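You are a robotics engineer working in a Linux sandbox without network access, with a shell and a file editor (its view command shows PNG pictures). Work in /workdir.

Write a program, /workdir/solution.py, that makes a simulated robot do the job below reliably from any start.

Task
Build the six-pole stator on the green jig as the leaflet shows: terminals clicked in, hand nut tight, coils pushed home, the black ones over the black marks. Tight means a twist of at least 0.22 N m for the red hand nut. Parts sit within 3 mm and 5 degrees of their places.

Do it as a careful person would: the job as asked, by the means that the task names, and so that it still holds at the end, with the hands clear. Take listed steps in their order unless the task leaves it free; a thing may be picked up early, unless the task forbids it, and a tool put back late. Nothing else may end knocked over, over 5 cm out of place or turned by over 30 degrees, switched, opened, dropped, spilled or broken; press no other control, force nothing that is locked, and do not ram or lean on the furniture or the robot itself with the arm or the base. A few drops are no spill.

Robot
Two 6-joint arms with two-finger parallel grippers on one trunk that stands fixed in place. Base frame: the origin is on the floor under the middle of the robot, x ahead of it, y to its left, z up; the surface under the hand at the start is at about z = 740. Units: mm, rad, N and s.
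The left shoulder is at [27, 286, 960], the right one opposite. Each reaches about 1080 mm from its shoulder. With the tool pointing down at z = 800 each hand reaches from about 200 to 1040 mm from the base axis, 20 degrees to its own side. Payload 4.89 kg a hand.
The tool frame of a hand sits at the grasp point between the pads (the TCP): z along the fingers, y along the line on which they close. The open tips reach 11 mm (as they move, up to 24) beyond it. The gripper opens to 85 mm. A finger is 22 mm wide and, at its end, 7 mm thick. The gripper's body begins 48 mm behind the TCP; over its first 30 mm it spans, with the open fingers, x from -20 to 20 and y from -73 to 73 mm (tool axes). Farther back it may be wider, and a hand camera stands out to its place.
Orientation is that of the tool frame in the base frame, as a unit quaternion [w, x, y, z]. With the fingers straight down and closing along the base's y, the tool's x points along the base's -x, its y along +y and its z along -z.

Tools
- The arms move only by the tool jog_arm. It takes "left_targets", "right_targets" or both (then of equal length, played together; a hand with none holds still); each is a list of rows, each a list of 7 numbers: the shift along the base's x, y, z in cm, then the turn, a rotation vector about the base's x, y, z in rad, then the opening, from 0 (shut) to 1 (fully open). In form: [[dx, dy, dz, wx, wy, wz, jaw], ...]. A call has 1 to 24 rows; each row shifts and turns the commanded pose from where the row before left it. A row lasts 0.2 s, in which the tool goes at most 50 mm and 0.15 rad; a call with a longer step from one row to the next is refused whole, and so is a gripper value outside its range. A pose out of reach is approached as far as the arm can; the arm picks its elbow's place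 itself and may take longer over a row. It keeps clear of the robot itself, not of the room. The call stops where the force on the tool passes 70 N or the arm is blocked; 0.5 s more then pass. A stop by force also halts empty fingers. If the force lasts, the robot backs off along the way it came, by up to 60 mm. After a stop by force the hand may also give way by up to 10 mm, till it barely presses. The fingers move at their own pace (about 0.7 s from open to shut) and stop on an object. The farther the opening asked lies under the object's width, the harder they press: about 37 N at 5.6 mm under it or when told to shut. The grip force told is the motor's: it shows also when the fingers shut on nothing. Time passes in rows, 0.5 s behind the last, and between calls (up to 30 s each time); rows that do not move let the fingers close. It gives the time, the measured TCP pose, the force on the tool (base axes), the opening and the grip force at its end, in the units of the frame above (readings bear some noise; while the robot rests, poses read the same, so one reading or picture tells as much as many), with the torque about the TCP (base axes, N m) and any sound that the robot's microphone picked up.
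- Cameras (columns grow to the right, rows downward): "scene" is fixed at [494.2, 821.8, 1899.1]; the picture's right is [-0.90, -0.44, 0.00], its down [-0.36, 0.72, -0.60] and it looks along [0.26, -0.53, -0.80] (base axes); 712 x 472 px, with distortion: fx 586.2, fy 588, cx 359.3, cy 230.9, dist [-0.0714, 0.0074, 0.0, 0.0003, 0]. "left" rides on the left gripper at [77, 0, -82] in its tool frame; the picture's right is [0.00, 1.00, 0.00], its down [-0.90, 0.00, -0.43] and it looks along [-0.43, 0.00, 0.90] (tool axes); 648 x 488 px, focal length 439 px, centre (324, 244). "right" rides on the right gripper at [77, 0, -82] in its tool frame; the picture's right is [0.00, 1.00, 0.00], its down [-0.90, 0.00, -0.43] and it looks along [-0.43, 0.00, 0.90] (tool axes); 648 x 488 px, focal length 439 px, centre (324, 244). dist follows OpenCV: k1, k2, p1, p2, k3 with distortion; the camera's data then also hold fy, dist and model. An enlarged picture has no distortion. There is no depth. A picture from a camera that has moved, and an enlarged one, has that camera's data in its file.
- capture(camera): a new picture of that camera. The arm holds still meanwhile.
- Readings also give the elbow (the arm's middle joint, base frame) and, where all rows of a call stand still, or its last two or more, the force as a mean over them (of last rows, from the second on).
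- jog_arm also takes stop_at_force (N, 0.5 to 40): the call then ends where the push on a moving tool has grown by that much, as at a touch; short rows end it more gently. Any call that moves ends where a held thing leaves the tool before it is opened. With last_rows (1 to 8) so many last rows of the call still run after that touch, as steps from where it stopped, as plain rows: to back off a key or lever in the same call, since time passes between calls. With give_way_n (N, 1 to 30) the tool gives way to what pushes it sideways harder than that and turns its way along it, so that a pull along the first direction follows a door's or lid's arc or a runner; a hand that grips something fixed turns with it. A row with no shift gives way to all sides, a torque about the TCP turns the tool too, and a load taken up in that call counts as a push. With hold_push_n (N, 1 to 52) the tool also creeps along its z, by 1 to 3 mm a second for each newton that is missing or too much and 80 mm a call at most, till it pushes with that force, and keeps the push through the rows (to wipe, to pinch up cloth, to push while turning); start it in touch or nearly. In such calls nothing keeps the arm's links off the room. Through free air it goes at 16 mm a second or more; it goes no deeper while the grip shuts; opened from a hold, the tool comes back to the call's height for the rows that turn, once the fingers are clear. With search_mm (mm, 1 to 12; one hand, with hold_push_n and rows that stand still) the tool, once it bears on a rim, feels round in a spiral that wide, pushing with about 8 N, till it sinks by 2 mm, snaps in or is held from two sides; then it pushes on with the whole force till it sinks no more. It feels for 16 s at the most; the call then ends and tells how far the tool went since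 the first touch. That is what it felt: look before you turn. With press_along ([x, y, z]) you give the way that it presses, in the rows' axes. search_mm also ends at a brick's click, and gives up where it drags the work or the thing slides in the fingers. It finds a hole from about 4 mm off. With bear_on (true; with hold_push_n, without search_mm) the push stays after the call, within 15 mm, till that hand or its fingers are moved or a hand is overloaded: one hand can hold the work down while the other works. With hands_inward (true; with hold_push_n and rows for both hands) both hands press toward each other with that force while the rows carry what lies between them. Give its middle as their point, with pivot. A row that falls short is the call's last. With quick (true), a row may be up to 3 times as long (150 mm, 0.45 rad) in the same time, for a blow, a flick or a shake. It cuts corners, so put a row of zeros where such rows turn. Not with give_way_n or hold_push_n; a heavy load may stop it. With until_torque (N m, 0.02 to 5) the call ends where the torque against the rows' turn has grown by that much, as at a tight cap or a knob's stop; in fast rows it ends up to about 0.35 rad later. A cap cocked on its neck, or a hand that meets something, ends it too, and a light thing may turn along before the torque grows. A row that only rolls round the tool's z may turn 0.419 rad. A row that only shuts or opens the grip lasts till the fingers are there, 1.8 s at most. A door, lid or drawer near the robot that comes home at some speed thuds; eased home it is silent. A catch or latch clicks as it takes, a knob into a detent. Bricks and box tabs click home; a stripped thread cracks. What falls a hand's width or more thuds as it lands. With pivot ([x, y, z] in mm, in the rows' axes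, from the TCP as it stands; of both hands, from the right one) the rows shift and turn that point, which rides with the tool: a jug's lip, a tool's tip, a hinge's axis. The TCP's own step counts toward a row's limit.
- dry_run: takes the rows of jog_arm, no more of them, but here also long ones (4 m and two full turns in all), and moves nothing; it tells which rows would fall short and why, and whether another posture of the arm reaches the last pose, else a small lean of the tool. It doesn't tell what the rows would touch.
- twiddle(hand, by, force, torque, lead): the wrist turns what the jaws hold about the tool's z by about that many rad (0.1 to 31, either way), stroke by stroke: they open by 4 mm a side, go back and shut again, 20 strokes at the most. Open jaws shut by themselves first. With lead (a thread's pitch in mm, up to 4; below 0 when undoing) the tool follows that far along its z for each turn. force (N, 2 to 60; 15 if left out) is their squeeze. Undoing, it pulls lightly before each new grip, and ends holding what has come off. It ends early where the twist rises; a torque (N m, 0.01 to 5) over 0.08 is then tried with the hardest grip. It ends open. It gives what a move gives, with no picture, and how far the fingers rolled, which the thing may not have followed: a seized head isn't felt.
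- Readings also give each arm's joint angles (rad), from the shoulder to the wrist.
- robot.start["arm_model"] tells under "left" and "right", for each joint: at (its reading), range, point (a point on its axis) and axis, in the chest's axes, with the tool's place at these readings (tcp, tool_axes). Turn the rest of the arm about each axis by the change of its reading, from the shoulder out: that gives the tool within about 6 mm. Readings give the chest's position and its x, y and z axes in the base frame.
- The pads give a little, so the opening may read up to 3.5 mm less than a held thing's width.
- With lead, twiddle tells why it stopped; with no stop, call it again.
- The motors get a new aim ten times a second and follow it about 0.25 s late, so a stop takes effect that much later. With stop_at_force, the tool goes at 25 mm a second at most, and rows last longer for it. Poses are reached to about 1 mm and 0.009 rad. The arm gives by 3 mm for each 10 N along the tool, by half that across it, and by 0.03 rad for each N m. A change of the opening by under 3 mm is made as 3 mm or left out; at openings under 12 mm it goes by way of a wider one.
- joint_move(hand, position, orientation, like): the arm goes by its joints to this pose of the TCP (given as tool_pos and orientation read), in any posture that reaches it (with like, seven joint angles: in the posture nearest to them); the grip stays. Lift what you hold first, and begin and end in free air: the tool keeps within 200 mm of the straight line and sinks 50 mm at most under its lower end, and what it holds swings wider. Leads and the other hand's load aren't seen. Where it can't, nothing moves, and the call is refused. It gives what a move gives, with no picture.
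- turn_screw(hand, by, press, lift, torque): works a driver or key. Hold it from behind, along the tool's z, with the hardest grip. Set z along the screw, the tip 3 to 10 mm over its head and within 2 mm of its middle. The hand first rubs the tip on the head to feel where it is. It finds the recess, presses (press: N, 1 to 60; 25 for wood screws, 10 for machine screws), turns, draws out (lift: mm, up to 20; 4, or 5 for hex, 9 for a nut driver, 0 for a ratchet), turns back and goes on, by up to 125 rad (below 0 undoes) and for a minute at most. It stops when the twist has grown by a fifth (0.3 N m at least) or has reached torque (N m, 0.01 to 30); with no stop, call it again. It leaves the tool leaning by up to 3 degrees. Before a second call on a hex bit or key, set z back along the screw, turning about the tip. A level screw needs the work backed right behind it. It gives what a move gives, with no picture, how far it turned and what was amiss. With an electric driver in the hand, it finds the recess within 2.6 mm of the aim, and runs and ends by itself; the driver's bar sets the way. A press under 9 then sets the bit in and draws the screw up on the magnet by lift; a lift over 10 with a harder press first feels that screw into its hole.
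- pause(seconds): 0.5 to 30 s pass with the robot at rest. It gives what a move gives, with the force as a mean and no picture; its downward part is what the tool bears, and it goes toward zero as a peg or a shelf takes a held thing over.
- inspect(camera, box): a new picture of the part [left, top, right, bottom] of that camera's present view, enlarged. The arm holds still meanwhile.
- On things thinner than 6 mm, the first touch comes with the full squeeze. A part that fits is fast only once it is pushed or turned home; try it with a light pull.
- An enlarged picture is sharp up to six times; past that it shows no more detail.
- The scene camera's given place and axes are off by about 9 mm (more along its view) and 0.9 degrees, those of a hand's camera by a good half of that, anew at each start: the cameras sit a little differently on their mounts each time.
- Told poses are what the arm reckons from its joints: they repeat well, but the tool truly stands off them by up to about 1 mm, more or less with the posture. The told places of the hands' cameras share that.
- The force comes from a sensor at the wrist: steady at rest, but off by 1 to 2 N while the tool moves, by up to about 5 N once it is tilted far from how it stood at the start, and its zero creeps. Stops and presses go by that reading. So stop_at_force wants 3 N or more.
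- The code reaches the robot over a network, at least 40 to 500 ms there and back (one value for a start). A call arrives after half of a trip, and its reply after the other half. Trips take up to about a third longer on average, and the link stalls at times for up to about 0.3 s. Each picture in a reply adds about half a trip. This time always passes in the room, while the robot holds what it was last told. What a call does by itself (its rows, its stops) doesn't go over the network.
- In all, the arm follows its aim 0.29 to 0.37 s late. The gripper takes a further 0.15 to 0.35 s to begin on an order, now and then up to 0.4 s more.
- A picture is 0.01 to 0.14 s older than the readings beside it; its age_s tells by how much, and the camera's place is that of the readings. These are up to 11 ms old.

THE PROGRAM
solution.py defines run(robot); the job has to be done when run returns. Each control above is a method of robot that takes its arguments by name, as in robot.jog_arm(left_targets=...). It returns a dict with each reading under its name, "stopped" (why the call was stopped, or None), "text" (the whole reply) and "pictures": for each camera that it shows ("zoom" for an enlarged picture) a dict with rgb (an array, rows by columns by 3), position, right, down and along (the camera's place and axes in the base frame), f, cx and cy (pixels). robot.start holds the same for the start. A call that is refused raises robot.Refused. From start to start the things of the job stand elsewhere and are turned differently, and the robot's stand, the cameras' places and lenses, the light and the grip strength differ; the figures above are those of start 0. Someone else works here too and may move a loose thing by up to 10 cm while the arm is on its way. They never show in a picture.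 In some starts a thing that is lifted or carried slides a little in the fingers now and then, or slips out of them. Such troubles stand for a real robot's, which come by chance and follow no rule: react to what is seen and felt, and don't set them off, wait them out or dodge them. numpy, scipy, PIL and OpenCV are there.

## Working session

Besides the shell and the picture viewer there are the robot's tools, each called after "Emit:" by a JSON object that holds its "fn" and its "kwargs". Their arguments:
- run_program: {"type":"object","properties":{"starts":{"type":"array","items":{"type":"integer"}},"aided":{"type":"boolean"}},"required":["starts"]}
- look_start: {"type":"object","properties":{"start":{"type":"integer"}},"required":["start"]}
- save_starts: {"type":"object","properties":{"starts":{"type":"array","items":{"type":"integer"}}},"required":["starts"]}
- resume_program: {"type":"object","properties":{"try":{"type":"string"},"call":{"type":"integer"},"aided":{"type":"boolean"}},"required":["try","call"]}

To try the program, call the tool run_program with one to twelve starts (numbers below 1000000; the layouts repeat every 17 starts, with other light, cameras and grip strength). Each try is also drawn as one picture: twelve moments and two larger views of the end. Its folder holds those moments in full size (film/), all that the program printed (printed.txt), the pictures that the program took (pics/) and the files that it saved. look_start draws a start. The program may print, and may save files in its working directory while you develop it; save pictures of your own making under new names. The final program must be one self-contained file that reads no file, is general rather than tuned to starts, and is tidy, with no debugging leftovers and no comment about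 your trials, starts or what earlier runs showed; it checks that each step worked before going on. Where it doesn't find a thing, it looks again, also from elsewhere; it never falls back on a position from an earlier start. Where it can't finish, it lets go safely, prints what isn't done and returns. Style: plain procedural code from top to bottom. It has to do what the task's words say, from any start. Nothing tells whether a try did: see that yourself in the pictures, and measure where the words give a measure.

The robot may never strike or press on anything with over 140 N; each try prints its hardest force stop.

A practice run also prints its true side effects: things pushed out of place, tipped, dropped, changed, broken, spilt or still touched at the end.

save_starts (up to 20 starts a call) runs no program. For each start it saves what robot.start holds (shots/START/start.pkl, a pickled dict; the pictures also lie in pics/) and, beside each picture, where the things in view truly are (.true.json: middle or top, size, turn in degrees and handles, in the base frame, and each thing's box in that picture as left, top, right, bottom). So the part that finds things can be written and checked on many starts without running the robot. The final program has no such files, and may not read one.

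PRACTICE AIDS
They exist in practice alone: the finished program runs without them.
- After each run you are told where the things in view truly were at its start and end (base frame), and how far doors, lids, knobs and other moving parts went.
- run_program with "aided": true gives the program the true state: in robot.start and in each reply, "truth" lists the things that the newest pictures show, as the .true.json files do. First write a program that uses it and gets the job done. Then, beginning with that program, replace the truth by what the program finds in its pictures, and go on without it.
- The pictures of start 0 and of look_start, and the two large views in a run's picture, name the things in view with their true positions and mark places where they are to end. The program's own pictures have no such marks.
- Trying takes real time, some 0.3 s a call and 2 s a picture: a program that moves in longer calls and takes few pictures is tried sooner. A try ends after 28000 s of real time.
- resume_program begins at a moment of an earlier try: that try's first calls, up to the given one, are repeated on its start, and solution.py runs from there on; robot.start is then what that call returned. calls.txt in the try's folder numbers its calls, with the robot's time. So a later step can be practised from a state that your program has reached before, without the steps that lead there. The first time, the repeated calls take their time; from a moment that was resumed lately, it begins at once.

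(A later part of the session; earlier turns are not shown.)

```bash
cd /workdir && cat src/a_geom.py src/b_parts.py
```

```text
import functools
import itertools
import math

import cv2
import numpy as np
from scipy.ndimage import gaussian_filter
from scipy.optimize import least_squares
from scipy.spatial.transform import Rotation

# ----------------------------------------------------------------------------
# Poses are 4 x 4 matrices; lengths are in mm, angles in rad.
# ----------------------------------------------------------------------------

X, Y, Z = np.eye(3)
DOWN = np.diag([-1.0, 1.0, -1.0])
DEG = math.pi / 180


def dot(a, b):
    return np.einsum("...i,...i->...", a, b)


def unit(v):
    v = np.asarray(v, float)
    return v / np.sqrt(dot(v, v) + 1e-24)[..., None]


def turn(vector):
    return cv2.Rodrigues(np.asarray(vector, float))[0]


def turn_of(R):
    return Rotation.from_matrix(R).as_rotvec()


def turn_between(a, b):
    """The smallest rotation that takes direction a to direction b."""
    axis = np.cross(a, b)
    if np.linalg.norm(axis) < 1e-6 and a @ b < 0:
        return turn(math.pi * unit(np.cross(a, X if abs(a[0]) < 0.7 else Y)))
    return turn(unit(axis) * math.atan2(np.linalg.norm(axis), a @ b))


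def pose(p=(0, 0, 0), R=None):
    T = np.eye(4)
    T[:3, 3] = p
    if R is not None:
        T[:3, :3] = R
    return T


def spin(angle):
    return pose(R=turn(angle * Z))


def inverse(T):
    return np.linalg.inv(T)


def place(T, points):
    return np.asarray(points, float) @ T[:3, :3].T + T[:3, 3]


def shifted(T, by):
    return pose(T[:3, 3] + by, T[:3, :3])


def gap(A, B):
    """Distance and angle between two poses."""
    return np.linalg.norm(A[:3, 3] - B[:3, 3]), np.linalg.norm(turn_of(A[:3, :3].T @ B[:3, :3]))


def wrap(angle, period=2 * math.pi):
    return (angle + period / 2) % period - period / 2


def heading(angle):
    return np.array([math.cos(angle), math.sin(angle), 0.0])


# ----------------------------------------------------------------------------
# Shapes. A shape holds points on its edges, for matching with pictures, and
# slabs (outlines with a thickness), for hidden lines and clearances.
# ----------------------------------------------------------------------------

GRID = 0.25
PROBES = np.linspace(0.01, 0.99, 12)[:, None]


def circle(radius, at=(0, 0)):
    a = np.linspace(0, 2 * math.pi, 48 if radius > 6 else 32, endpoint=False)
    return np.c_[at[0] + radius * np.cos(a), at[1] + radius * np.sin(a)]


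def rectangle(x0, x1, y0, y1):
    return np.array([[x0, y0], [x1, y0], [x1, y1], [x0, y1]], float)


def turned(outline, angle):
    return np.asarray(outline, float) @ turn(angle * Z)[:2, :2].T


def edge_points(a, b, side1, side2, spacing=1.0):
    """Rows of point, tangent and the two faces' normals along the edges from a to b."""
    rows = []
    for p, q, n1, n2 in zip(a, b, side1, side2):
        count = max(1, round(np.linalg.norm(q - p) / spacing))
        along = (np.arange(count)[:, None] + 0.5) / count
        rows.append(np.c_[p + along * (q - p), np.tile(np.r_[unit(q - p), n1, n2], (count, 1))])
    return np.vstack(rows)


def skin(rings, ends=(-1, 1), spacing=1.0):
    """Edges of the surface through (outline, z) rings; ends are the end faces' normals, 0 for none."""
    rings = [np.c_[outline, np.full(len(outline), z)] for outline, z in rings]
    faces = [unit(np.cross(np.roll(a + b, -1, 0) - a - b, b - a)) for a, b in zip(rings, rings[1:])]
    sides = [np.tile(ends[0] * Z, (len(rings[0]), 1))] + faces + [np.tile(ends[1] * Z, (len(rings[0]), 1))]
    rows = [edge_points(ring, np.roll(ring, -1, 0), sides[k], sides[k + 1], spacing)
            for k, ring in enumerate(rings) if sides[k].any() and sides[k + 1].any()]
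    rows += [edge_points(a, b, np.roll(face, 1, 0), face, spacing)
             for a, b, face in zip(rings, rings[1:], faces) if abs(a[0, 2] - b[0, 2]) > 0.7]
    return np.vstack(rows)


def slab(outline, z0, z1, holes=()):
    """A solid as a map of the distance from its outline, between two heights."""
    corner = outline.min(0) - 12
    mask = np.zeros(np.ceil((outline.max(0) + 12 - corner) / GRID).astype(int)[::-1], np.uint8)
    for value, line in [(1, outline)] + [(0, hole) for hole in holes]:
        cv2.fillPoly(mask, [np.round((line - corner) / GRID * 16).astype(np.int32)], value, shift=4)
    distance = (cv2.distanceTransform(1 - mask, cv2.DIST_L2, 5) - cv2.distanceTransform(mask, cv2.DIST_L2, 5)) * GRID
    low, high = np.r_[outline.min(0), z0], np.r_[outline.max(0), z1]
    return dict(map=distance, corner=corner, low=low, high=high, back=np.eye(4),
                middle=(low + high) / 2, radius=np.linalg.norm(high - low) / 2)


def moved_slabs(slabs, T):
    back = inverse(T)
    return [dict(piece, back=piece["back"] @ back, middle=place(T, piece["middle"])) for piece in slabs]


def prism(outline, z0, z1, holes=(), spacing=1.0):
    edges = [skin([(outline, z0), (outline, z1)], spacing=spacing)]
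    edges += [skin([(hole[::-1], z0), (hole[::-1], z1)], spacing=min(spacing, 1.0)) for hole in holes]
    return dict(edges=np.vstack(edges), slabs=[slab(outline, z0, z1, holes)])


def lathe(profile, spacing=1.0):
    """A turned part from its (radius, z) profile, bottom to top."""
    unit_circle = circle(max(r for r, _ in profile)) / max(r for r, _ in profile)
    slabs = [slab(circle(min(r0, r1)), z0, z1) for (r0, z0), (r1, z1) in zip(profile, profile[1:]) if z1 > z0]
    return dict(edges=skin([(r * unit_circle, z) for r, z in profile], spacing=spacing), slabs=slabs)


def marking(outline, z, spacing=1.0):
    ring = np.c_[outline, np.full(len(outline), z)]
    up = np.tile(Z, (len(ring), 1))
    return dict(edges=edge_points(ring, np.roll(ring, -1, 0), up, up, spacing), slabs=[])


def moved(shape, T):
    edges = (shape["edges"].reshape(-1, 4, 3) @ T[:3, :3].T).reshape(-1, 12)
    edges[:, :3] += T[:3, 3]
    return dict(edges=edges, slabs=moved_slabs(shape["slabs"], T))


def joined(*shapes):
    return dict(edges=np.vstack([s["edges"] for s in shapes]), slabs=[b for s in shapes for b in s["slabs"]])


def outline_distance(piece, x, y):
    """Distance of points, in the slab's frame, from its outline; below zero inside."""
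    rows, columns = piece["map"].shape
    u, v = (x - piece["corner"][0]) / GRID + 0.5, (y - piece["corner"][1]) / GRID + 0.5
    inner_u, inner_v = np.minimum(np.maximum(u, 0), columns - 1), np.minimum(np.maximum(v, 0), rows - 1)
    return piece["map"][inner_v.astype(int), inner_u.astype(int)] + GRID * np.hypot(u - inner_u, v - inner_v)


def body_points(slabs, spacing):
    """Points on a grid that fill the slabs."""
    found = []
    for piece in slabs:
        axes = [np.linspace(a, b, 2 * math.ceil((b - a) / spacing) + 1)[1::2] for a, b in zip(piece["low"], piece["high"])]
        points = np.stack(np.meshgrid(*axes), -1).reshape(-1, 3)
        found.append(place(inverse(piece["back"]), points[outline_distance(piece, points[:, 0], points[:, 1]) < 0]))
    return np.vstack(found)


def clearance(slabs, points, enough=20.0):
    """The least distance of the points from the slabs, up to enough; below zero if one lies inside."""
    least = enough
    points = np.ascontiguousarray(points.T)
    low, high = points.min(1), points.max(1)
    for piece in slabs:
        if math.dist(piece["middle"], np.minimum(np.maximum(piece["middle"], low), high)) > piece["radius"] + least:
            continue
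        local = piece["back"][:3, :3] @ points + piece["back"][:3, 3:]
        beyond = np.maximum(piece["low"][:, None] - local, local - piece["high"][:, None])
        near = beyond.max(0) < least
        if near.any():
            across, along = outline_distance(piece, local[0, near], local[1, near]), beyond[2, near]
            outside = np.hypot(np.maximum(across, 0), np.maximum(along, 0))
            least = min(least, (outside + np.minimum(np.maximum(across, along), 0)).min())
    return least


def share_inside(slabs, points):
    inside = np.zeros(len(points), bool)
    for piece in slabs:
        x, y, z = place(piece["back"], points).T
        inside |= (outline_distance(piece, x, y) < 0) & (z > piece["low"][2]) & (z < piece["high"][2])
    return inside.mean()


def hidden(slabs, points, eye, margin=0.0):
    """Which points have a slab between them and the eye."""
    covered = np.zeros(len(points), bool)
    if not len(points) or not slabs:
        return covered
    points = np.ascontiguousarray(points.T)
    middle = points.mean(1)
    spread, sight = np.linalg.norm(points - middle[:, None], axis=0).max(), eye - middle
    aside = np.array([piece["middle"] for piece in slabs]) - middle
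    aside -= np.clip(aside @ sight / (sight @ sight), 0, 1)[:, None] * sight
    for piece, distance in zip(slabs, np.linalg.norm(aside, axis=1)):
        if distance > piece["radius"] + spread + margin:
            continue
        start = piece["back"][:3, :3] @ points + piece["back"][:3, 3:]
        ray = place(piece["back"], eye)[:, None] - start + 1e-9
        a, b = (piece["low"][:, None] - margin - start) / ray, (piece["high"][:, None] + margin - start) / ray
        enter, leave = np.maximum(np.minimum(a, b).max(0), 0), np.minimum(np.maximum(a, b).min(0), 1)
        cut = np.flatnonzero((leave > enter) & ~covered)
        if len(cut):
            steps = enter[cut] + (leave - enter)[cut] * PROBES
            x, y = start[:2, None, cut] + steps * ray[:2, None, cut]
            covered[cut] = (outline_distance(piece, x, y) < margin - 0.3).any(0)
    return covered


# ----------------------------------------------------------------------------
# The parts, the jig and the gripper. In the jig's frame the origin lies on the
# seat of the first pack, the black marks along x and the key along -y.
# ----------------------------------------------------------------------------

PACK_HEIGHT, PLATE_HEIGHT, COLLAR_HEIGHT, NUT_HEIGHT = 4.6, 6.0, 20.0, 21.0
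STACK_TOP = 3 * PACK_HEIGHT
PLATE_TOP = STACK_TOP + PLATE_HEIGHT
COLLAR_TOP = PLATE_TOP + COLLAR_HEIGHT
JIG_HEIGHT, JIG_BASE, MANDREL_TOP, STUD_TOP = 40.0, -28.0, 19.7, 53.6
PEDESTAL_HEIGHT = 14.0
RIVET_HOLES = [21.2 * heading(a * DEG) for a in (90, 210, 330)]
TERMINAL_HOLES = [21.3 * heading(a * DEG) for a in (30, 150, 270)]


def keyed_bore():
    a = np.linspace(-80 * DEG, 260 * DEG, 46)
    return np.vstack([13.9 * np.c_[np.cos(a), np.sin(a)], [[-2.45, -16.7], [2.45, -16.7]]])


def rounded(half_width, half_height, radius):
    return np.array([[sx * (half_width - radius) + radius * math.cos(a), sy * (half_height - radius) + radius * math.sin(a)]
                     for k, (sx, sy) in enumerate([(1, 1), (-1, 1), (-1, -1), (1, -1)])
                     for a in (np.linspace(0, 90, 5) + 90 * k) * DEG])


def sixfold(sector):
    return np.vstack([turned(sector, k * 60 * DEG) for k in range(6)])


def pack_shape():
    pole = [[28, -6], [50.5, -6], [53, -4.5], [53, 4.5], [50.5, 6], [28, 6], [28, 16.17]]
    return prism(sixfold(pole), 0, PACK_HEIGHT, [keyed_bore()] + [circle(3.0, at) for at in RIVET_HOLES])


def plate_shape():
    holes = [keyed_bore()] + [circle(5.2, at) for at in RIVET_HOLES] + [circle(2.0, at) for at in TERMINAL_HOLES]
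    return prism(circle(27.5), 0, PLATE_HEIGHT, holes, 0.7)


def nut_shape(radius=18.5, flute_at=21.4, flute=6.4):
    lobe = 30 * DEG - math.acos((radius ** 2 + flute_at ** 2 - flute ** 2) / (2 * radius * flute_at))
    half = math.acos((flute ** 2 + flute_at ** 2 - radius ** 2) / (2 * flute * flute_at))
    sector = [radius * heading(a) for a in np.linspace(-lobe, lobe, 5)]
    sector += [flute_at * heading(30 * DEG) - flute * heading(30 * DEG + a) for a in np.linspace(half, -half, 9)[1:-1]]
    return joined(prism(sixfold(np.array(sector)[:, :2]), 7, NUT_HEIGHT, [circle(4.35)], 0.7),
                  prism(circle(10.0), 0, 7, [circle(3.6)], 0.7))


def coil_shape():
    """The window runs along x; the flanges' long sides stand along z."""
    flange, winding, window = rounded(13.45, 14.5, 2.0), rounded(12.4, 13.6, 4.7), [rectangle(-7.35, 7.35, -8.45, 8.45)]
    core = dict(edges=skin([(winding, -8.4), (winding, 8.4)], (1, -1), 0.7), slabs=[slab(winding, -8.4, 8.4)])
    return moved(joined(prism(flange, -10, -8.4, window, 0.7), prism(flange, 8.4, 10, window, 0.7), core),
                 pose(R=np.array([Y, Z, X]).T))


def jig_shape():
    marks = [marking(side * outline, JIG_BASE + 0.3) for side in (1, -1)
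             for outline in (rectangle(43.77, 71.58, -12.12, 12.12), rectangle(46.7, 68.66, -8.4, 8.4))]
    holes = [marking(circle(3.2, at), 0) for at in RIVET_HOLES]
    base = dict(edges=np.zeros((0, 12)), slabs=[slab(rectangle(-75, 75, -75, 75), -JIG_HEIGHT, JIG_BASE)])
    return joined(base, *marks, *holes, lathe([(26.87, JIG_BASE + 0.3), (26.87, 0)]),
                  lathe([(13.6, 0), (13.6, 16.95), (11.2, MANDREL_TOP)]), prism(rectangle(-2, 2, -16.2, -13), 0, 15.4),
                  lathe([(3.95, MANDREL_TOP), (3.95, 51.6), (3.0, STUD_TOP)]))


def leaflet_shape():
    """The origin lies on the table under the middle of the leaflet's foot; it leans toward x."""
    prints = [rectangle(86.5, 155.5, 10, 78.5), np.array([[-15.5, 11], [8.5, 65], [-59.5, 84], [-87.5, 29.5]])]
    sheet = joined(*[marking(outline, 0, 3.0) for outline in prints + [rectangle(-210, 210, 0, 297)]])
    sheet["slabs"] = [slab(rectangle(-210, 210, 0, 297), -150, -0.5)]
    return moved(sheet, pose((0, 0, 5), turn(-90 * DEG * Z) @ turn(60 * DEG * X)))


def rack_shape():
    screws = [dict(edges=np.zeros((0, 12)), slabs=[slab(circle(5, (x, y)), 5, 7.5)]) for x in (-20, 20) for y in (-41, 41)]
    return joined(prism(rectangle(-28, 28, -49, 49), 0, 5), prism(rectangle(-11, 11, -49, 49), 5, 12.5), *screws,
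                  *[marking(circle(2.6, (0, y)), 12.5) for y in (-36, 0, 36)])


JIG, LEAFLET, RACK = jig_shape(), leaflet_shape(), rack_shape()
PEDESTAL = lathe([(22, 0), (22, PEDESTAL_HEIGHT), (12, PEDESTAL_HEIGHT), (12, 19), (5, 19), (5, 22)])
WALL = dict(slabs=[slab(rectangle(0, 100, -700, 700), 0, 800)])
MARKS = [slab(side * rectangle(44, 71, -12, 12), JIG_BASE, JIG_BASE + 0.2) for side in (1, -1)]
KEYWAY = marking(keyed_bore()[[-3, -2, -1, 0]], 0, 0.3)
SHAPES = {
    "pack": pack_shape(),
    "rivet": lathe([(1.35, 0), (2.5, 3), (2.5, 20), (4.7, 20), (4.7, 23.4), (4.1, 24)], 0.4),
    "plate": plate_shape(),
    "terminal": lathe([(0.8, 0), (1.76, 1.8), (1.76, 5), (4.4, 5), (4.4, 14), (3, 14), (3, 17), (4.4, 17), (4.4, 19)], 0.4),
    "collar": prism(circle(16.0), 0, COLLAR_HEIGHT, [circle(4.75)], 0.7),
    "nut": nut_shape(),
    "black coil": coil_shape(),
    "copper coil": coil_shape(),
}

# How each part can lie: its direction that points up, and the turn after which it looks the same.
COIL_RESTS = [(Z, 180), (Y, 180), (X, 180)]
RESTS = {
    "pack": [(Z, 60)],
    "rivet": [(Z, 0), (unit([1, 0, 0.15]), 360), (-Z, 0)],
    "plate": [(Z, 120)],
    "terminal": [(X, 360), (-Z, 0)],
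    "collar": [(Z, 0), (X, 180)],
    "nut": [(Z, 60), (-Z, 60), (Y, 360)],
    "black coil": COIL_RESTS,
    "copper coil": COIL_RESTS,
}
POINTS = {kind: shape["edges"][:, :3].copy() for kind, shape in SHAPES.items()}
MIDDLES = {kind: (points.min(0) + points.max(0)) / 2 for kind, points in POINTS.items()}
SIZES = {kind: np.linalg.norm(points - MIDDLES[kind], axis=1).max() for kind, points in POINTS.items()}
SPACINGS = {kind: (len(body_points(shape["slabs"], 1.0)) / 600) ** (1 / 3) for kind, shape in SHAPES.items()}
BODIES = {kind: body_points(shape["slabs"], SPACINGS[kind]) for kind, shape in SHAPES.items()}


def resting(kind, up, yaw=0.0, at=(0, 0, 0)):
    """The pose of a part that lies with this side up, its middle over a point of a level surface."""
    T = spin(yaw) @ pose(R=turn_between(up, Z))
    return shifted(T, at - np.r_[place(T, MIDDLES[kind])[:2], (POINTS[kind] @ T[2, :3]).min()])


def block(x0, x1, y0, y1, z0, z1, spacing):
    """A box as a slab and as points on its faces."""
    axes = [np.linspace(a, b, math.ceil((b - a) / spacing) + 1) for a, b in ((x0, x1), (y0, y1), (z0, z1))]
    points = np.stack(np.meshgrid(*axes), -1).reshape(-1, 3)
    on_face = np.any(np.isclose(points, (x0, y0, z0)) | np.isclose(points, (x1, y1, z1)), axis=1)
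    return slab(rectangle(x0, x1, y0, y1), z0, z1), points[on_face]


FINGER = [block(-11, 11, 0, 7, -37.5, 0, 2.8), block(-7.5, 7.5, 7, 14, -42, -5, 3.5),
          block(-14, 14, 0, 27, -58, -38, 5), block(-20, 20, 0, 45, -90, -58, 7)]
HAND = [block(-20, 20, -60, 60, -78, -48, 7), block(-45, 45, -45, 45, -240, -78, 12),
        block(45, 98, -18, 18, -115, -68, 7)]


def tip_reach(opening):
    """How far the fingertips lie beyond the TCP at this opening."""
    return math.sqrt(57.15 ** 2 - (opening / 2 - 5.9) ** 2) - 32.9


def finger_frames(opening):
    return [spin(a) @ pose((0, opening / 2, tip_reach(opening))) for a in (0, math.pi)]


def finger_slabs(T, opening):
    return [piece for frame in finger_frames(opening) for piece in moved_slabs([piece for piece, _ in FINGER], T @ frame)]


@functools.lru_cache(maxsize=256)
def gripper_points(opening):
    return np.vstack([place(frame, points) for frame in finger_frames(opening) for _, points in FINGER]
                     + [points for _, points in HAND])
```

```bash
cd /workdir && cat src/c_fit.py src/d_arm.py src/e_survey.py
```

```text
# ----------------------------------------------------------------------------
# Matching shapes with pictures. A view is a picture with its camera's pose.
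# ----------------------------------------------------------------------------

def project(view, points):
    """Pixel positions and depths of points."""
    local = place(inverse(view["T"]), points)
    depth = np.maximum(local[..., 2], 1.0)
    return view["f"] * local[..., :2] / depth[..., None] + view["centre"], depth


def point_at(view, pixel, height):
    """Where the ray through a pixel meets a level plane."""
    ray = view["T"][:3, :3] @ np.r_[(np.asarray(pixel) - view["centre"]) / view["f"], 1.0]
    return view["T"][:3, 3] + ray * (height - view["T"][2, 3]) / min(ray[2], -1e-3)


def in_frame(view, pixels, border=3):
    u, v = pixels[..., 0], pixels[..., 1]
    return (np.minimum(u, view["rgb"].shape[1] - 1 - u) > border) & (np.minimum(v, view["rgb"].shape[0] - 1 - v) > border)


def visible_edges(view, shape, T, cover=(), most=600):
    """Points and tangents, in the shape's frame, of the edges that the view shows."""
    eye = place(inverse(T), view["T"][:3, 3])
    points, tangents, side1, side2 = shape["edges"].reshape(-1, 4, 3).transpose(1, 0, 2)
    rays = unit(eye - points)
    face1, face2, bend = dot(rays, side1), dot(rays, side2), dot(side1, side2)
    keep = (face1 * face2 < 0) | (((bend < 0.85) | (bend > 0.99999)) & (face1 > 0) & (face2 > 0))
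    keep = np.flatnonzero(keep & (np.abs(dot(rays, tangents)) < 0.95))
    keep = keep[in_frame(view, project(view, place(T, points[keep]))[0])]
    keep = keep[np.linspace(0, len(keep) - 1, min(len(keep), most)).astype(int)]
    keep = keep[~hidden(shape["slabs"], points[keep] + 0.25 * unit(side1[keep] + side2[keep]) + 0.3 * rays[keep], eye)]
    keep = keep[~hidden(view["fingers"] + list(cover), place(T, points[keep]), view["T"][:3, 3], 0.7)]
    return points[keep], tangents[keep]


def edge_normals(view, T, points, tangents):
    pixels, depth = project(view, place(T, points))
    along = unit(project(view, place(T, points + 0.1 * tangents))[0] - pixels)
    return pixels, np.c_[-along[:, 1], along[:, 0]], depth


def smooth_image(view):
    if "smooth" not in view:
        view["smooth"] = cv2.GaussianBlur(view["rgb"].astype(np.float32), (0, 0), 0.7)
    return view["smooth"]


def edge_offsets(view, pixels, normals, reach):
    """How far along each normal the likeliest edge lies, in pixels, and how sure it is (0 to 1)."""
    steps = np.arange(-math.ceil(reach) - 2, math.ceil(reach) + 2.1, 0.5)
    profile = 0
    for aside in (-1.5, 0.0, 1.5):
        spots = (pixels + aside * normals[:, ::-1] * [1, -1])[:, None] + steps[:, None] * normals[:, None]
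        profile = profile + cv2.remap(smooth_image(view), spots.astype(np.float32), None, cv2.INTER_CUBIC,
                                      borderMode=cv2.BORDER_REPLICATE) / 3
    change = profile[:, 3:] - profile[:, :-3]
    slope = np.sqrt(dot(change, change)) / 1.5
    middle = slope[:, 1:-1]
    at = (steps[3:] + steps[:-3])[1:-1] / 2
    peak = (middle >= slope[:, :-2]) & (middle > slope[:, 2:])
    merit = peak * np.sqrt(middle) * np.exp(-(at / reach) ** 2)
    best, row = merit.argmax(1), np.arange(len(pixels))
    before, here, after = slope[row, best], slope[row, best + 1], slope[row, best + 2]
    fraction = np.clip(0.5 * (before - after) / np.minimum(before - 2 * here + after, -1e-6), -0.5, 0.5)
    return at[best] + 0.5 * fraction, peak[row, best] * np.clip((here - 2.0) / 6.0, 0, 1)


def fit(views, shape, start, spread, reach=(2.0, 1.2, 0.7, 0.4, 0.3), cover=(), axes=None, most=600):
    """Pulls the shape's edges onto those in the views.

    spread tells how far the pose may leave start: three shifts and three turns, along axes.
    Returns the pose and the share of the visible edges that were found.
    """
    T, axes = start.copy(), np.eye(3) if axes is None else axes
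    stiffness = np.diag(1 / np.asarray(spread, float) ** 2)
    share = 0.0
    for width in reach:
        marks = []
        for view in views:
            points, tangents = visible_edges(view, shape, T, cover, most)
            if len(points) < 8:
                continue
            pixels, normals, depth = edge_normals(view, T, points, tangents)
            pixel_reach = max(1.6, width * view["f"] / np.median(depth))
            offsets, sure = edge_offsets(view, pixels, normals, pixel_reach)
            marks.append((view, points, normals, pixels + offsets[:, None] * normals, sure, pixel_reach))
        if not marks:
            return start, 0.0
        for _ in range(3):
            away = np.r_[(T[:3, 3] - start[:3, 3]) @ axes, turn_of(T[:3, :3] @ start[:3, :3].T) @ axes]
            left, right, found = stiffness.copy(), -stiffness @ away, []
            for view, points, normals, targets, sure, pixel_reach in marks:
                world = place(T, points)
                pixels, depth = project(view, world)
                miss = dot(targets - pixels, normals)
                slant = dot(view["centre"] - pixels, normals)
                pull = (np.c_[view["f"] * normals, slant] / depth[:, None]) @ view["T"][:3, :3].T
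                rows = np.c_[pull @ axes, np.cross(world - T[:3, 3], pull) @ axes]
                scale = max(0.5, 0.35 * pixel_reach)
                weight = 0.15 * sure / (1 + (miss / scale) ** 2) ** 2 / scale ** 2
                left += rows.T @ (rows * weight[:, None])
                right += rows.T @ (weight * miss)
                found.append((sure > 0.15) & (np.abs(miss) < np.maximum(0.9, 0.2 * view["f"] / depth)))
            step = np.linalg.solve(left, right)
            T = pose(T[:3, 3] + axes @ step[:3], turn(axes @ step[3:]) @ T[:3, :3])
        share = np.concatenate(found).sum() / max(40, sum(map(len, found)))
    return T, share


def edge_maps(view, scale):
    """For eight directions, how clearly an edge runs through each pixel of the shrunk picture."""
    if view.get("scale") != scale:
        small = cv2.resize(view["rgb"].astype(np.float32), None, fx=scale, fy=scale, interpolation=cv2.INTER_AREA)
        small = cv2.GaussianBlur(small, (0, 0), 0.6)
        dx, dy = cv2.Sobel(small, -1, 1, 0) / 8, cv2.Sobel(small, -1, 0, 1) / 8
        xx, xy, yy = dot(dx, dx), dot(dx, dy), dot(dy, dy)
        strength = np.sqrt(xx + yy)
        strength = np.maximum(strength - 2.0, 0) / (strength + 6.0)
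        cosine, sine = (xx - yy) / (xx + yy + 1e-6), 2 * xy / (xx + yy + 1e-6)
        agree = [0.5 + 0.5 * math.cos(a) * cosine + 0.5 * math.sin(a) * sine for a in np.arange(8) * math.pi / 4]
        view.update(scale=scale, maps=[cv2.GaussianBlur(strength * np.square(share * share), (0, 0), 0.6) for share in agree])
    return view["maps"]


def seek_scale(view, point, grain):
    """How much the picture may be shrunk for a pixel to span this grain at the point."""
    return min(1.0, round(project(view, point)[1] / view["f"] / grain, 2))


def seek(view, shape, guesses, span, grain=0.6, cover=(), plane=Z, peaks=1, scale=None):
    """Slides each guessed pose over the picture by up to span; returns (score, pose), best first."""
    scale = scale or seek_scale(view, guesses[0][:3, 3], grain)
    room = math.ceil(span * view["f"] / project(view, guesses[0][:3, 3])[1] * scale)
    padded = [cv2.copyMakeBorder(m, *[room + 1] * 4, cv2.BORDER_CONSTANT, value=0) for m in edge_maps(view, scale)]
    results = []
    for T in guesses:
        points, tangents = visible_edges(view, shape, T, (), 240)
        shown = ~hidden(cover, place(T, points), view["T"][:3, 3], 0.7)
        if shown.sum() < 12:
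            continue
        pixels, normals, _ = edge_normals(view, T, points[shown], tangents[shown])
        cells = np.round((pixels + 0.5) * scale + 0.5).astype(int)
        kinds = np.round(np.arctan2(normals[:, 1], normals[:, 0]) * 8 / math.pi).astype(int) % 8
        total = np.zeros((2 * room + 1, 2 * room + 1), np.float32)
        for (u, v), k in zip(cells, kinds):
            total += padded[k][v:v + 2 * room + 1, u:u + 2 * room + 1]
        for _ in range(peaks):
            v, u = np.unravel_index(total.argmax(), total.shape)
            pixel = project(view, T[:3, 3])[0] + np.array([u - room, v - room]) / scale
            ray = view["T"][:3, :3] @ np.r_[(pixel - view["centre"]) / view["f"], 1.0]
            at = view["T"][:3, 3] + ray * ((T[:3, 3] - view["T"][:3, 3]) @ plane) / (ray @ plane)
            results.append((total[v, u] / (len(cells) + 0.4 * np.sum(~shown) + 10), pose(at, T[:3, :3])))
            cv2.circle(total, (int(u), int(v)), 12, 0, -1)
    return sorted(results, key=lambda result: -result[0])


def sweep(view, shape, guesses, grain, peaks):
    """Like seek, but over the whole view, which it redraws as seen from far above the shape's top."""
    top = place(guesses[0], shape["edges"][:, :3])[:, 2].max()
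    middle = point_at(view, view["centre"], top)
    span = min(450.0, 0.9 * np.linalg.norm(middle - view["T"][:3, 3]))
    steps = np.arange(-span, span, grain)
    points = middle + np.dstack([*np.meshgrid(steps, -steps), np.zeros((len(steps), len(steps)))])
    pixels, depth = project(view, points)
    blurred = cv2.GaussianBlur(view["rgb"], (0, 0), 0.4 * grain * view["f"] / np.median(depth))
    above = dict(rgb=cv2.remap(blurred, pixels.astype(np.float32), None, cv2.INTER_LINEAR, borderMode=cv2.BORDER_REPLICATE),
                 f=1e4 / grain, centre=np.full(2, span / grain), T=pose(middle + 1e4 * Z, turn(math.pi * X)), fingers=[])
    return seek(above, shape, [shifted(T, np.r_[middle[:2], 0]) for T in guesses], span, grain, peaks=peaks)


# ----------------------------------------------------------------------------
# Moving the arms and taking pictures.
# ----------------------------------------------------------------------------

HANDS = ("left", "right")
FULL_OPENING = 85.0
CAMERA_MOUNT = pose((77, 0, -82), np.array([Y, unit([-0.9023, 0, -0.431]), unit([-0.431, 0, 0.9023])]).T)
ROLL_LIMIT = 2.9
TRAVEL_HEIGHT = 135.0

cell = {}   # the robot, its last reply, the table's height, the jig's pose, what lies about and what has gone wrong
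arms = {}   # for each hand: its build, its commanded pose and opening, its hold and its camera's corrections


def set_up(robot):
    cell.update(robot=robot, reply=robot.start, table=740.0, jig=None, fixtures=[], parts=[], built=[],
                record=[], snapped=False, lead=None, failed=[])
    for hand in HANDS:
        model = robot.start["arm_model"][hand]
        points, axes = np.array(model["point"]), np.array(model["axis"])
        arms[hand] = dict(
            base=points[0] + robot.start["chest position"],
            span=sum(np.linalg.norm(np.cross(b - a, axes[1])) for a, b in (points[[1, 3]], points[[3, 4]])),
            offset=(points[6] - points[0]) @ axes[1], wrist=abs((points[6] - points[5]) @ axes[5]),
            length=abs((np.array(model["tcp"]) - points[5]) @ axes[6]),
            opening=FULL_OPENING, hold=None, parked=False, mount=np.eye(4), shift=np.zeros(3), bias=np.zeros(3))
        arms[hand]["aim"] = tool_pose(hand)


def other(hand):
    return HANDS[1 - HANDS.index(hand)]


def tool_pose(hand):
    w, x, y, z = cell["reply"][hand + "_orientation"]
    return pose(cell["reply"][hand + "_tool_pos"] + arms[hand]["bias"], Rotation.from_quat([x, y, z, w]).as_matrix())


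def opening_of(hand):
    return cell["reply"][hand + "_opening"]


def force_on(hand):
    return np.array(cell["reply"][hand + "_contact_force"])


def posture(hand, T):
    """At one pose or many: how far the arm is stretched (1 is straight), its wrist's roll and its forearm's end."""
    arm = arms[hand]
    wrist = T[..., :3, 3] - arm["length"] * T[..., :3, 2] - arm["base"]
    swing = np.arctan2(wrist[..., 1], wrist[..., 0]) - np.arcsin(
        arm["offset"] / np.maximum(np.hypot(wrist[..., 0], wrist[..., 1]), abs(arm["offset"])))
    side = np.stack([-np.sin(swing), np.cos(swing), 0 * swing], -1)
    ahead = unit(np.cross(T[..., :3, 2], side))
    forearm = wrist - arm["wrist"] * ahead - arm["offset"] * side
    roll = np.arctan2(dot(ahead, T[..., :3, 1]), -dot(ahead, T[..., :3, 0]))
    return np.linalg.norm(forearm, axis=-1) / arm["span"], roll, forearm + arm["base"]


def reachable(hand, T, most=0.985, roll_limit=ROLL_LIMIT):
    """Whether the arm can take the pose, or each of many, clear of the table and of where the other hand is parked."""
    stretch, roll, forearm = posture(hand, T)
    across = T[..., 1, 3] * np.sign(arms[other(hand)]["base"][1])
    return ((stretch > 0.3) & (stretch < most) & (np.abs(roll) < roll_limit)
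            & (forearm[..., 2] > cell["table"] + 85) & (across < 80 + 0.4 * T[..., 0, 3]))


def poses_between(hand, A, B, step):
    """Poses along the straight line, with the wrist rolling the way that its joint allows."""
    rolls = [posture(hand, T)[1] for T in (A, B)]
    first, last = [T[:3, :3] @ turn(-roll * Z) for T, roll in zip((A, B), rolls)]
    swing = turn_of(last @ first.T)
    count = max(1, math.ceil(gap(A, B)[0] / step), math.ceil((np.linalg.norm(swing) + abs(rolls[1] - rolls[0])) / 0.145))
    return [pose(A[:3, 3] + s * (B - A)[:3, 3], turn(s * swing) @ first @ turn((rolls[0] + s * (rolls[1] - rolls[0])) * Z))
            for s in np.arange(1, count + 1) / count]


def within_reach(hand, T):
    """The pose, drawn level toward the shoulder if the arm would be stretched out at it."""
    inward = unit((arms[hand]["base"] - place(T, -arms[hand]["length"] * Z)) * [1, 1, 0])
    return next((P for P in (shifted(T, by * inward) for by in range(0, 400, 2)) if posture(hand, P)[0] < 0.995), T)


def take_in(reply):
    """Keeps a reply, and notes a snap that was heard and the place where a hand finds itself empty."""
    cell["reply"] = reply
    cell["snapped"] |= "snap" in reply["text"] or "click" in reply["text"]
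    if "left the tool" in (reply["stopped"] or ""):
        cell["reply"] = dict(cell["robot"].pause(seconds=1.0), stopped=reply["stopped"])
    for hand in HANDS:
        if arms[hand]["hold"] and opening_of(hand) < arms[hand]["opening"] + 2:
            arms[hand]["hold"], cell["lead"] = None, place(tool_pose(hand), (0, 0, 20))


def jog(hand, waypoints=(), opening=None, step=40.0, rest=1, **options):
    """Moves through the waypoints and rests for some rows, unless it is stopped on the way."""
    arm = arms[hand]
    if opening is not None:
        arm["opening"] = min(FULL_OPENING, max(0.0, opening))
    path = [arm["aim"]]
    for T in waypoints:
        for P in [] if np.allclose(path[-1], T) else poses_between(hand, path[-1], T, step):
            P = within_reach(hand, P)
            path += [P] if gap(path[-1], P)[0] < 48 else poses_between(hand, path[-1], P, step)
    path += [path[-1]] * rest
    for first in range(0, len(path) - 1, 24):
        piece = path[first:first + 25]
        rows = [[*((B - A)[:3, 3] / 10).tolist(), *turn_of(B[:3, :3] @ A[:3, :3].T).tolist(), arm["opening"] / FULL_OPENING]
                for A, B in zip(piece, piece[1:])]
        take_in(cell["robot"].jog_arm(**{hand + "_targets": rows}, **options))
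        (distance, angle), load = gap(piece[-1], tool_pose(hand)), np.linalg.norm(force_on(hand))
        stopped = cell["reply"]["stopped"] or "out of reach" in cell["reply"]["text"]
        lost = distance > 1.3 + 0.7 * load or angle > 0.02 + 0.003 * load
        arm["aim"] = tool_pose(hand) if stopped or lost else piece[-1]
        if stopped:
            break


def move_by(hand, by):
    jog(hand, [shifted(arms[hand]["aim"], by)], step=10.0)


def set_opening(hand, opening):
    jog(hand, opening=opening)


def sync(hand):
    """In free air, takes the measured pose as the one that further moves start from."""
    arms[hand]["aim"] = tool_pose(hand)


def height_of(T):
    """How far the shut gripper is over the table at this pose."""
    return place(T, gripper_points(0.0))[:, 2].min() - cell["table"]


def lifted(T, height=TRAVEL_HEIGHT):
    return shifted(T, max(0.0, height - height_of(T)) * Z)


def room_at(T, opening=FULL_OPENING):
    return clearance(cell["fixtures"], place(T, gripper_points(opening)))


def travel(hand, T, opening=None):
    """Goes up, across and down to a pose in free air, round any fixture in the way. Returns whether it got there."""
    if not arms[other(hand)]["parked"] and not arms[other(hand)]["hold"] and not park(other(hand)):
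        return False
    arms[hand]["parked"] = False
    start, end = lifted(arms[hand]["aim"]), lifted(T)
    way = [start, end]
    if min(room_at(P) for P in poses_between(hand, start, end, 40.0)[::2]) < min(12, room_at(start) - 1, room_at(end) - 1):
        way = [start, shifted(start, -90 * X), shifted(end, -90 * X), end]
    jog(hand, way + [T], opening, rest=2)
    sync(hand)
    return gap(T, tool_pose(hand))[0] < 6


def park(hand):
    """Takes the hand out of the other's way. Returns whether it got there."""
    T = pose((430, math.copysign(480, arms[hand]["base"][1]), cell["table"] + 270), DOWN)
    start = lifted(arms[hand]["aim"], TRAVEL_HEIGHT + 20)
    jog(hand, [start, shifted(start, -60 * unit((start[:3, 3] - arms[hand]["base"]) * [1, 1, 0])), T])
    sync(hand)
    arms[hand]["parked"] = gap(T, tool_pose(hand))[0] < 50
    return arms[hand]["parked"]


def camera_pose(hand, T):
    return T @ CAMERA_MOUNT @ arms[hand]["mount"]


def look(hand, point=None, radius=None):
    """A view from the hand's camera: whole, or enlarged to show this much about a point."""
    if point is None:
        picture = cell["robot"].capture(camera=hand)["pictures"][hand]
    else:
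        whole = cell["robot"].start["pictures"][hand]
        size = np.array(whole["rgb"].shape[1::-1])
        now = dict(T=camera_pose(hand, tool_pose(hand)), f=whole["f"], centre=np.array([whole["cx"], whole["cy"]]))
        pixel, depth = project(now, point)
        half = size * np.clip(radius * whole["f"] / depth / size[1], 1 / 12, 0.49)
        middle = np.clip(pixel, half, size - half)
        picture = cell["robot"].inspect(camera=hand, box=np.r_[middle - half, middle + half].tolist())["pictures"]["zoom"]
    axes = Rotation.from_matrix(np.array([picture["right"], picture["down"], picture["along"]]).T).as_matrix()
    tool = pose(picture["position"] + arms[hand]["shift"], axes) @ inverse(CAMERA_MOUNT)
    change = tool[:3, 3] - tool_pose(hand)[:3, 3]
    arms[hand]["bias"] = arms[hand]["bias"] + change
    arms[hand]["aim"] = shifted(arms[hand]["aim"], change)
    return dict(rgb=picture["rgb"], f=picture["f"], centre=np.array([picture["cx"], picture["cy"]]) - 0.5, hand=hand,
                tool=tool, T=camera_pose(hand, tool), fingers=finger_slabs(tool, opening_of(hand)))


def viewing_pose(hand, point, distance, roll=0.0, lean=0.0, swing=0.0):
    """A reachable pose that shows the point just above the picture's middle, leaning no more than it must."""
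    toward = point - arms[hand]["base"]
    yaw = math.atan2(toward[1], toward[0]) + swing
    for tilt in np.arange(lean, 1.2, 0.1):
        R = turn(yaw * Z) @ turn(-tilt * Y) @ DOWN @ turn(roll * Z)
        T = pose(point - R @ place(CAMERA_MOUNT, distance * unit([0, -0.12, 1])), R)
        if reachable(hand, T, 0.97) and room_at(T) > 12 and height_of(T) > 60:
            return T
    return None


# ----------------------------------------------------------------------------
# Finding the jig, and by it how the hand cameras truly sit.
# ----------------------------------------------------------------------------

OVERVIEW = [(x * side, y) for y, side in ((300, 1), (70, -1), (-150, 1), (-370, -1)) for x in (-125, 125)]


def nearer_hand(point):
    return min(HANDS, key=lambda hand: math.dist(arms[hand]["base"], point))


def view_from_above(point, distance=390.0, lean=0.0, swing=0.0):
    """A whole view of this point, or None if no hand can take one."""
    for hand in (nearer_hand(point), other(nearer_hand(point))):
        T = viewing_pose(hand, point, distance, 0.0, lean, swing)
        if T is not None:
            travel(hand, T, FULL_OPENING)
            return look(hand)
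    return None


def table_relative(view):
    """The picture's colours as multiples of the table's."""
    if "relative" not in view:
        image = smooth_image(view) + 1
        sample = image[::4, ::4].reshape(-1, 3)
        sample = sample[(sample.min(1) > 0.62 * sample.max(1)) & (sample.sum(1) >= np.median(sample.sum(1)))]
        view["relative"] = image / (np.median(sample, 0) if len(sample) > 50 else 150.0).astype(np.float32)
    return view["relative"]


def blobs(view, mask, height):
    """Place, on a level plane, and seen area in square mm of each patch of the mask."""
    _, _, sizes, middles = cv2.connectedComponentsWithStats(mask.astype(np.uint8))
    found = []
    for size, middle in zip(sizes[1:, cv2.CC_STAT_AREA], middles[1:]):
        point = point_at(view, middle, height)
        if size >= 8 and np.linalg.norm(point - view["T"][:3, 3]) < 620:
            found.append((point, size * (project(view, point)[1] / view["f"]) ** 2))
    return found


def best_of(fits):
    return max(fits, key=lambda result: result[1], default=(None, 0.0))


def find_jig():
    """Looks over the table until it sees the jig. Returns its rough pose, or None."""
    for x, y in ((700, 100), (780, 200), (620, 0), (780, -100), (600, 300), (600, -280), (800, 420), (800, -380), (450, 0)):
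        view = view_from_above(np.array([x, y, cell["table"]]), 430)
        if view is None:
            continue
        red, green, blue = table_relative(view).transpose(2, 0, 1)
        for point, area in blobs(view, (green > 1.25 * red) & (green > 1.08 * blue), cell["table"] + 12):
            if 11000 < area < 28000:
                seat = np.r_[point[:2], cell["table"] + JIG_HEIGHT]
                results = seek(view, JIG, [pose(seat) @ spin(a * DEG) for a in range(0, 360, 4)], 35, 1.2)
                T, share = best_of(fit([view], JIG, T, (15, 15, 15, 0.02, 0.02, 0.1), (4, 3, 2, 1.2, 0.8)) for _, T in results[:4])
                if share > 0.6:
                    return T
    return None


def calibrate(hand, jig):
    """Looks at the jig from several sides and works out where the camera sits. Returns the jig's pose or None."""
    seen = []
    middle = place(jig, (0, 0, -5))
    for roll, lean, swing in ((0, -0.3, 0), (-1.2, 0, 0), (-2.2, 0.3, 0), (0, 0.6, 0.5), (0, 0.6, -0.5), (1.2, 0, 0), (2.2, 0.3, 0)):
        T = viewing_pose(hand, middle, 260, roll, lean, swing)
        if T is None or place(T, (0, 0, 11))[2] < cell["table"] + JIG_HEIGHT + 85:
            continue
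        travel(hand, T, FULL_OPENING)
        view = look(hand, middle, 80)
        for _, T in seek(view, JIG, [jig @ spin(a * DEG) for a in (-3, 0, 3)], 25)[:1]:
            T, share = fit([view], JIG, T, (15, 15, 15, 0.03, 0.03, 0.05), (3, 2, 1.2, 0.7, 0.4, 0.3))
            if share > 0.6:
                seen.append((view["tool"], inverse(view["T"]) @ T))
    if len(seen) < 4:
        return None

    def unpack(x):
        return pose(x[:3], turn(x[3:6])), jig @ pose(x[6:9], turn(x[9:12]))

    def misses(x):
        mount, T = unpack(x)
        errors = [inverse(T) @ tool @ CAMERA_MOUNT @ mount @ in_camera for tool, in_camera in seen]
        return np.concatenate([np.r_[E[:3, 3], 150 * turn_of(E[:3, :3])] / 0.2 for E in errors] + [x[:3] / 6, x[3:6] / 0.01])

    solved = least_squares(misses, np.zeros(12), loss="soft_l1")
    solved = least_squares(misses, solved.x, loss="cauchy", f_scale=2.0)
    arms[hand]["mount"], T = unpack(solved.x)
    return T


def locate_jig():
    """Finds the jig and makes both arms agree on its place."""
    rough = find_jig()
    by_right = None if rough is None else calibrate("right", rough)
    by_left = None if by_right is None else calibrate("left", rough)
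    if by_left is None:
        return False
    cell["jig"] = pose(by_left[:3, 3]) @ spin(math.atan2(by_left[1, 0], by_left[0, 0]))
    cell["table"] = by_left[2, 3] - JIG_HEIGHT
    arms["right"]["shift"] = (by_left - by_right)[:3, 3]
    return True
```

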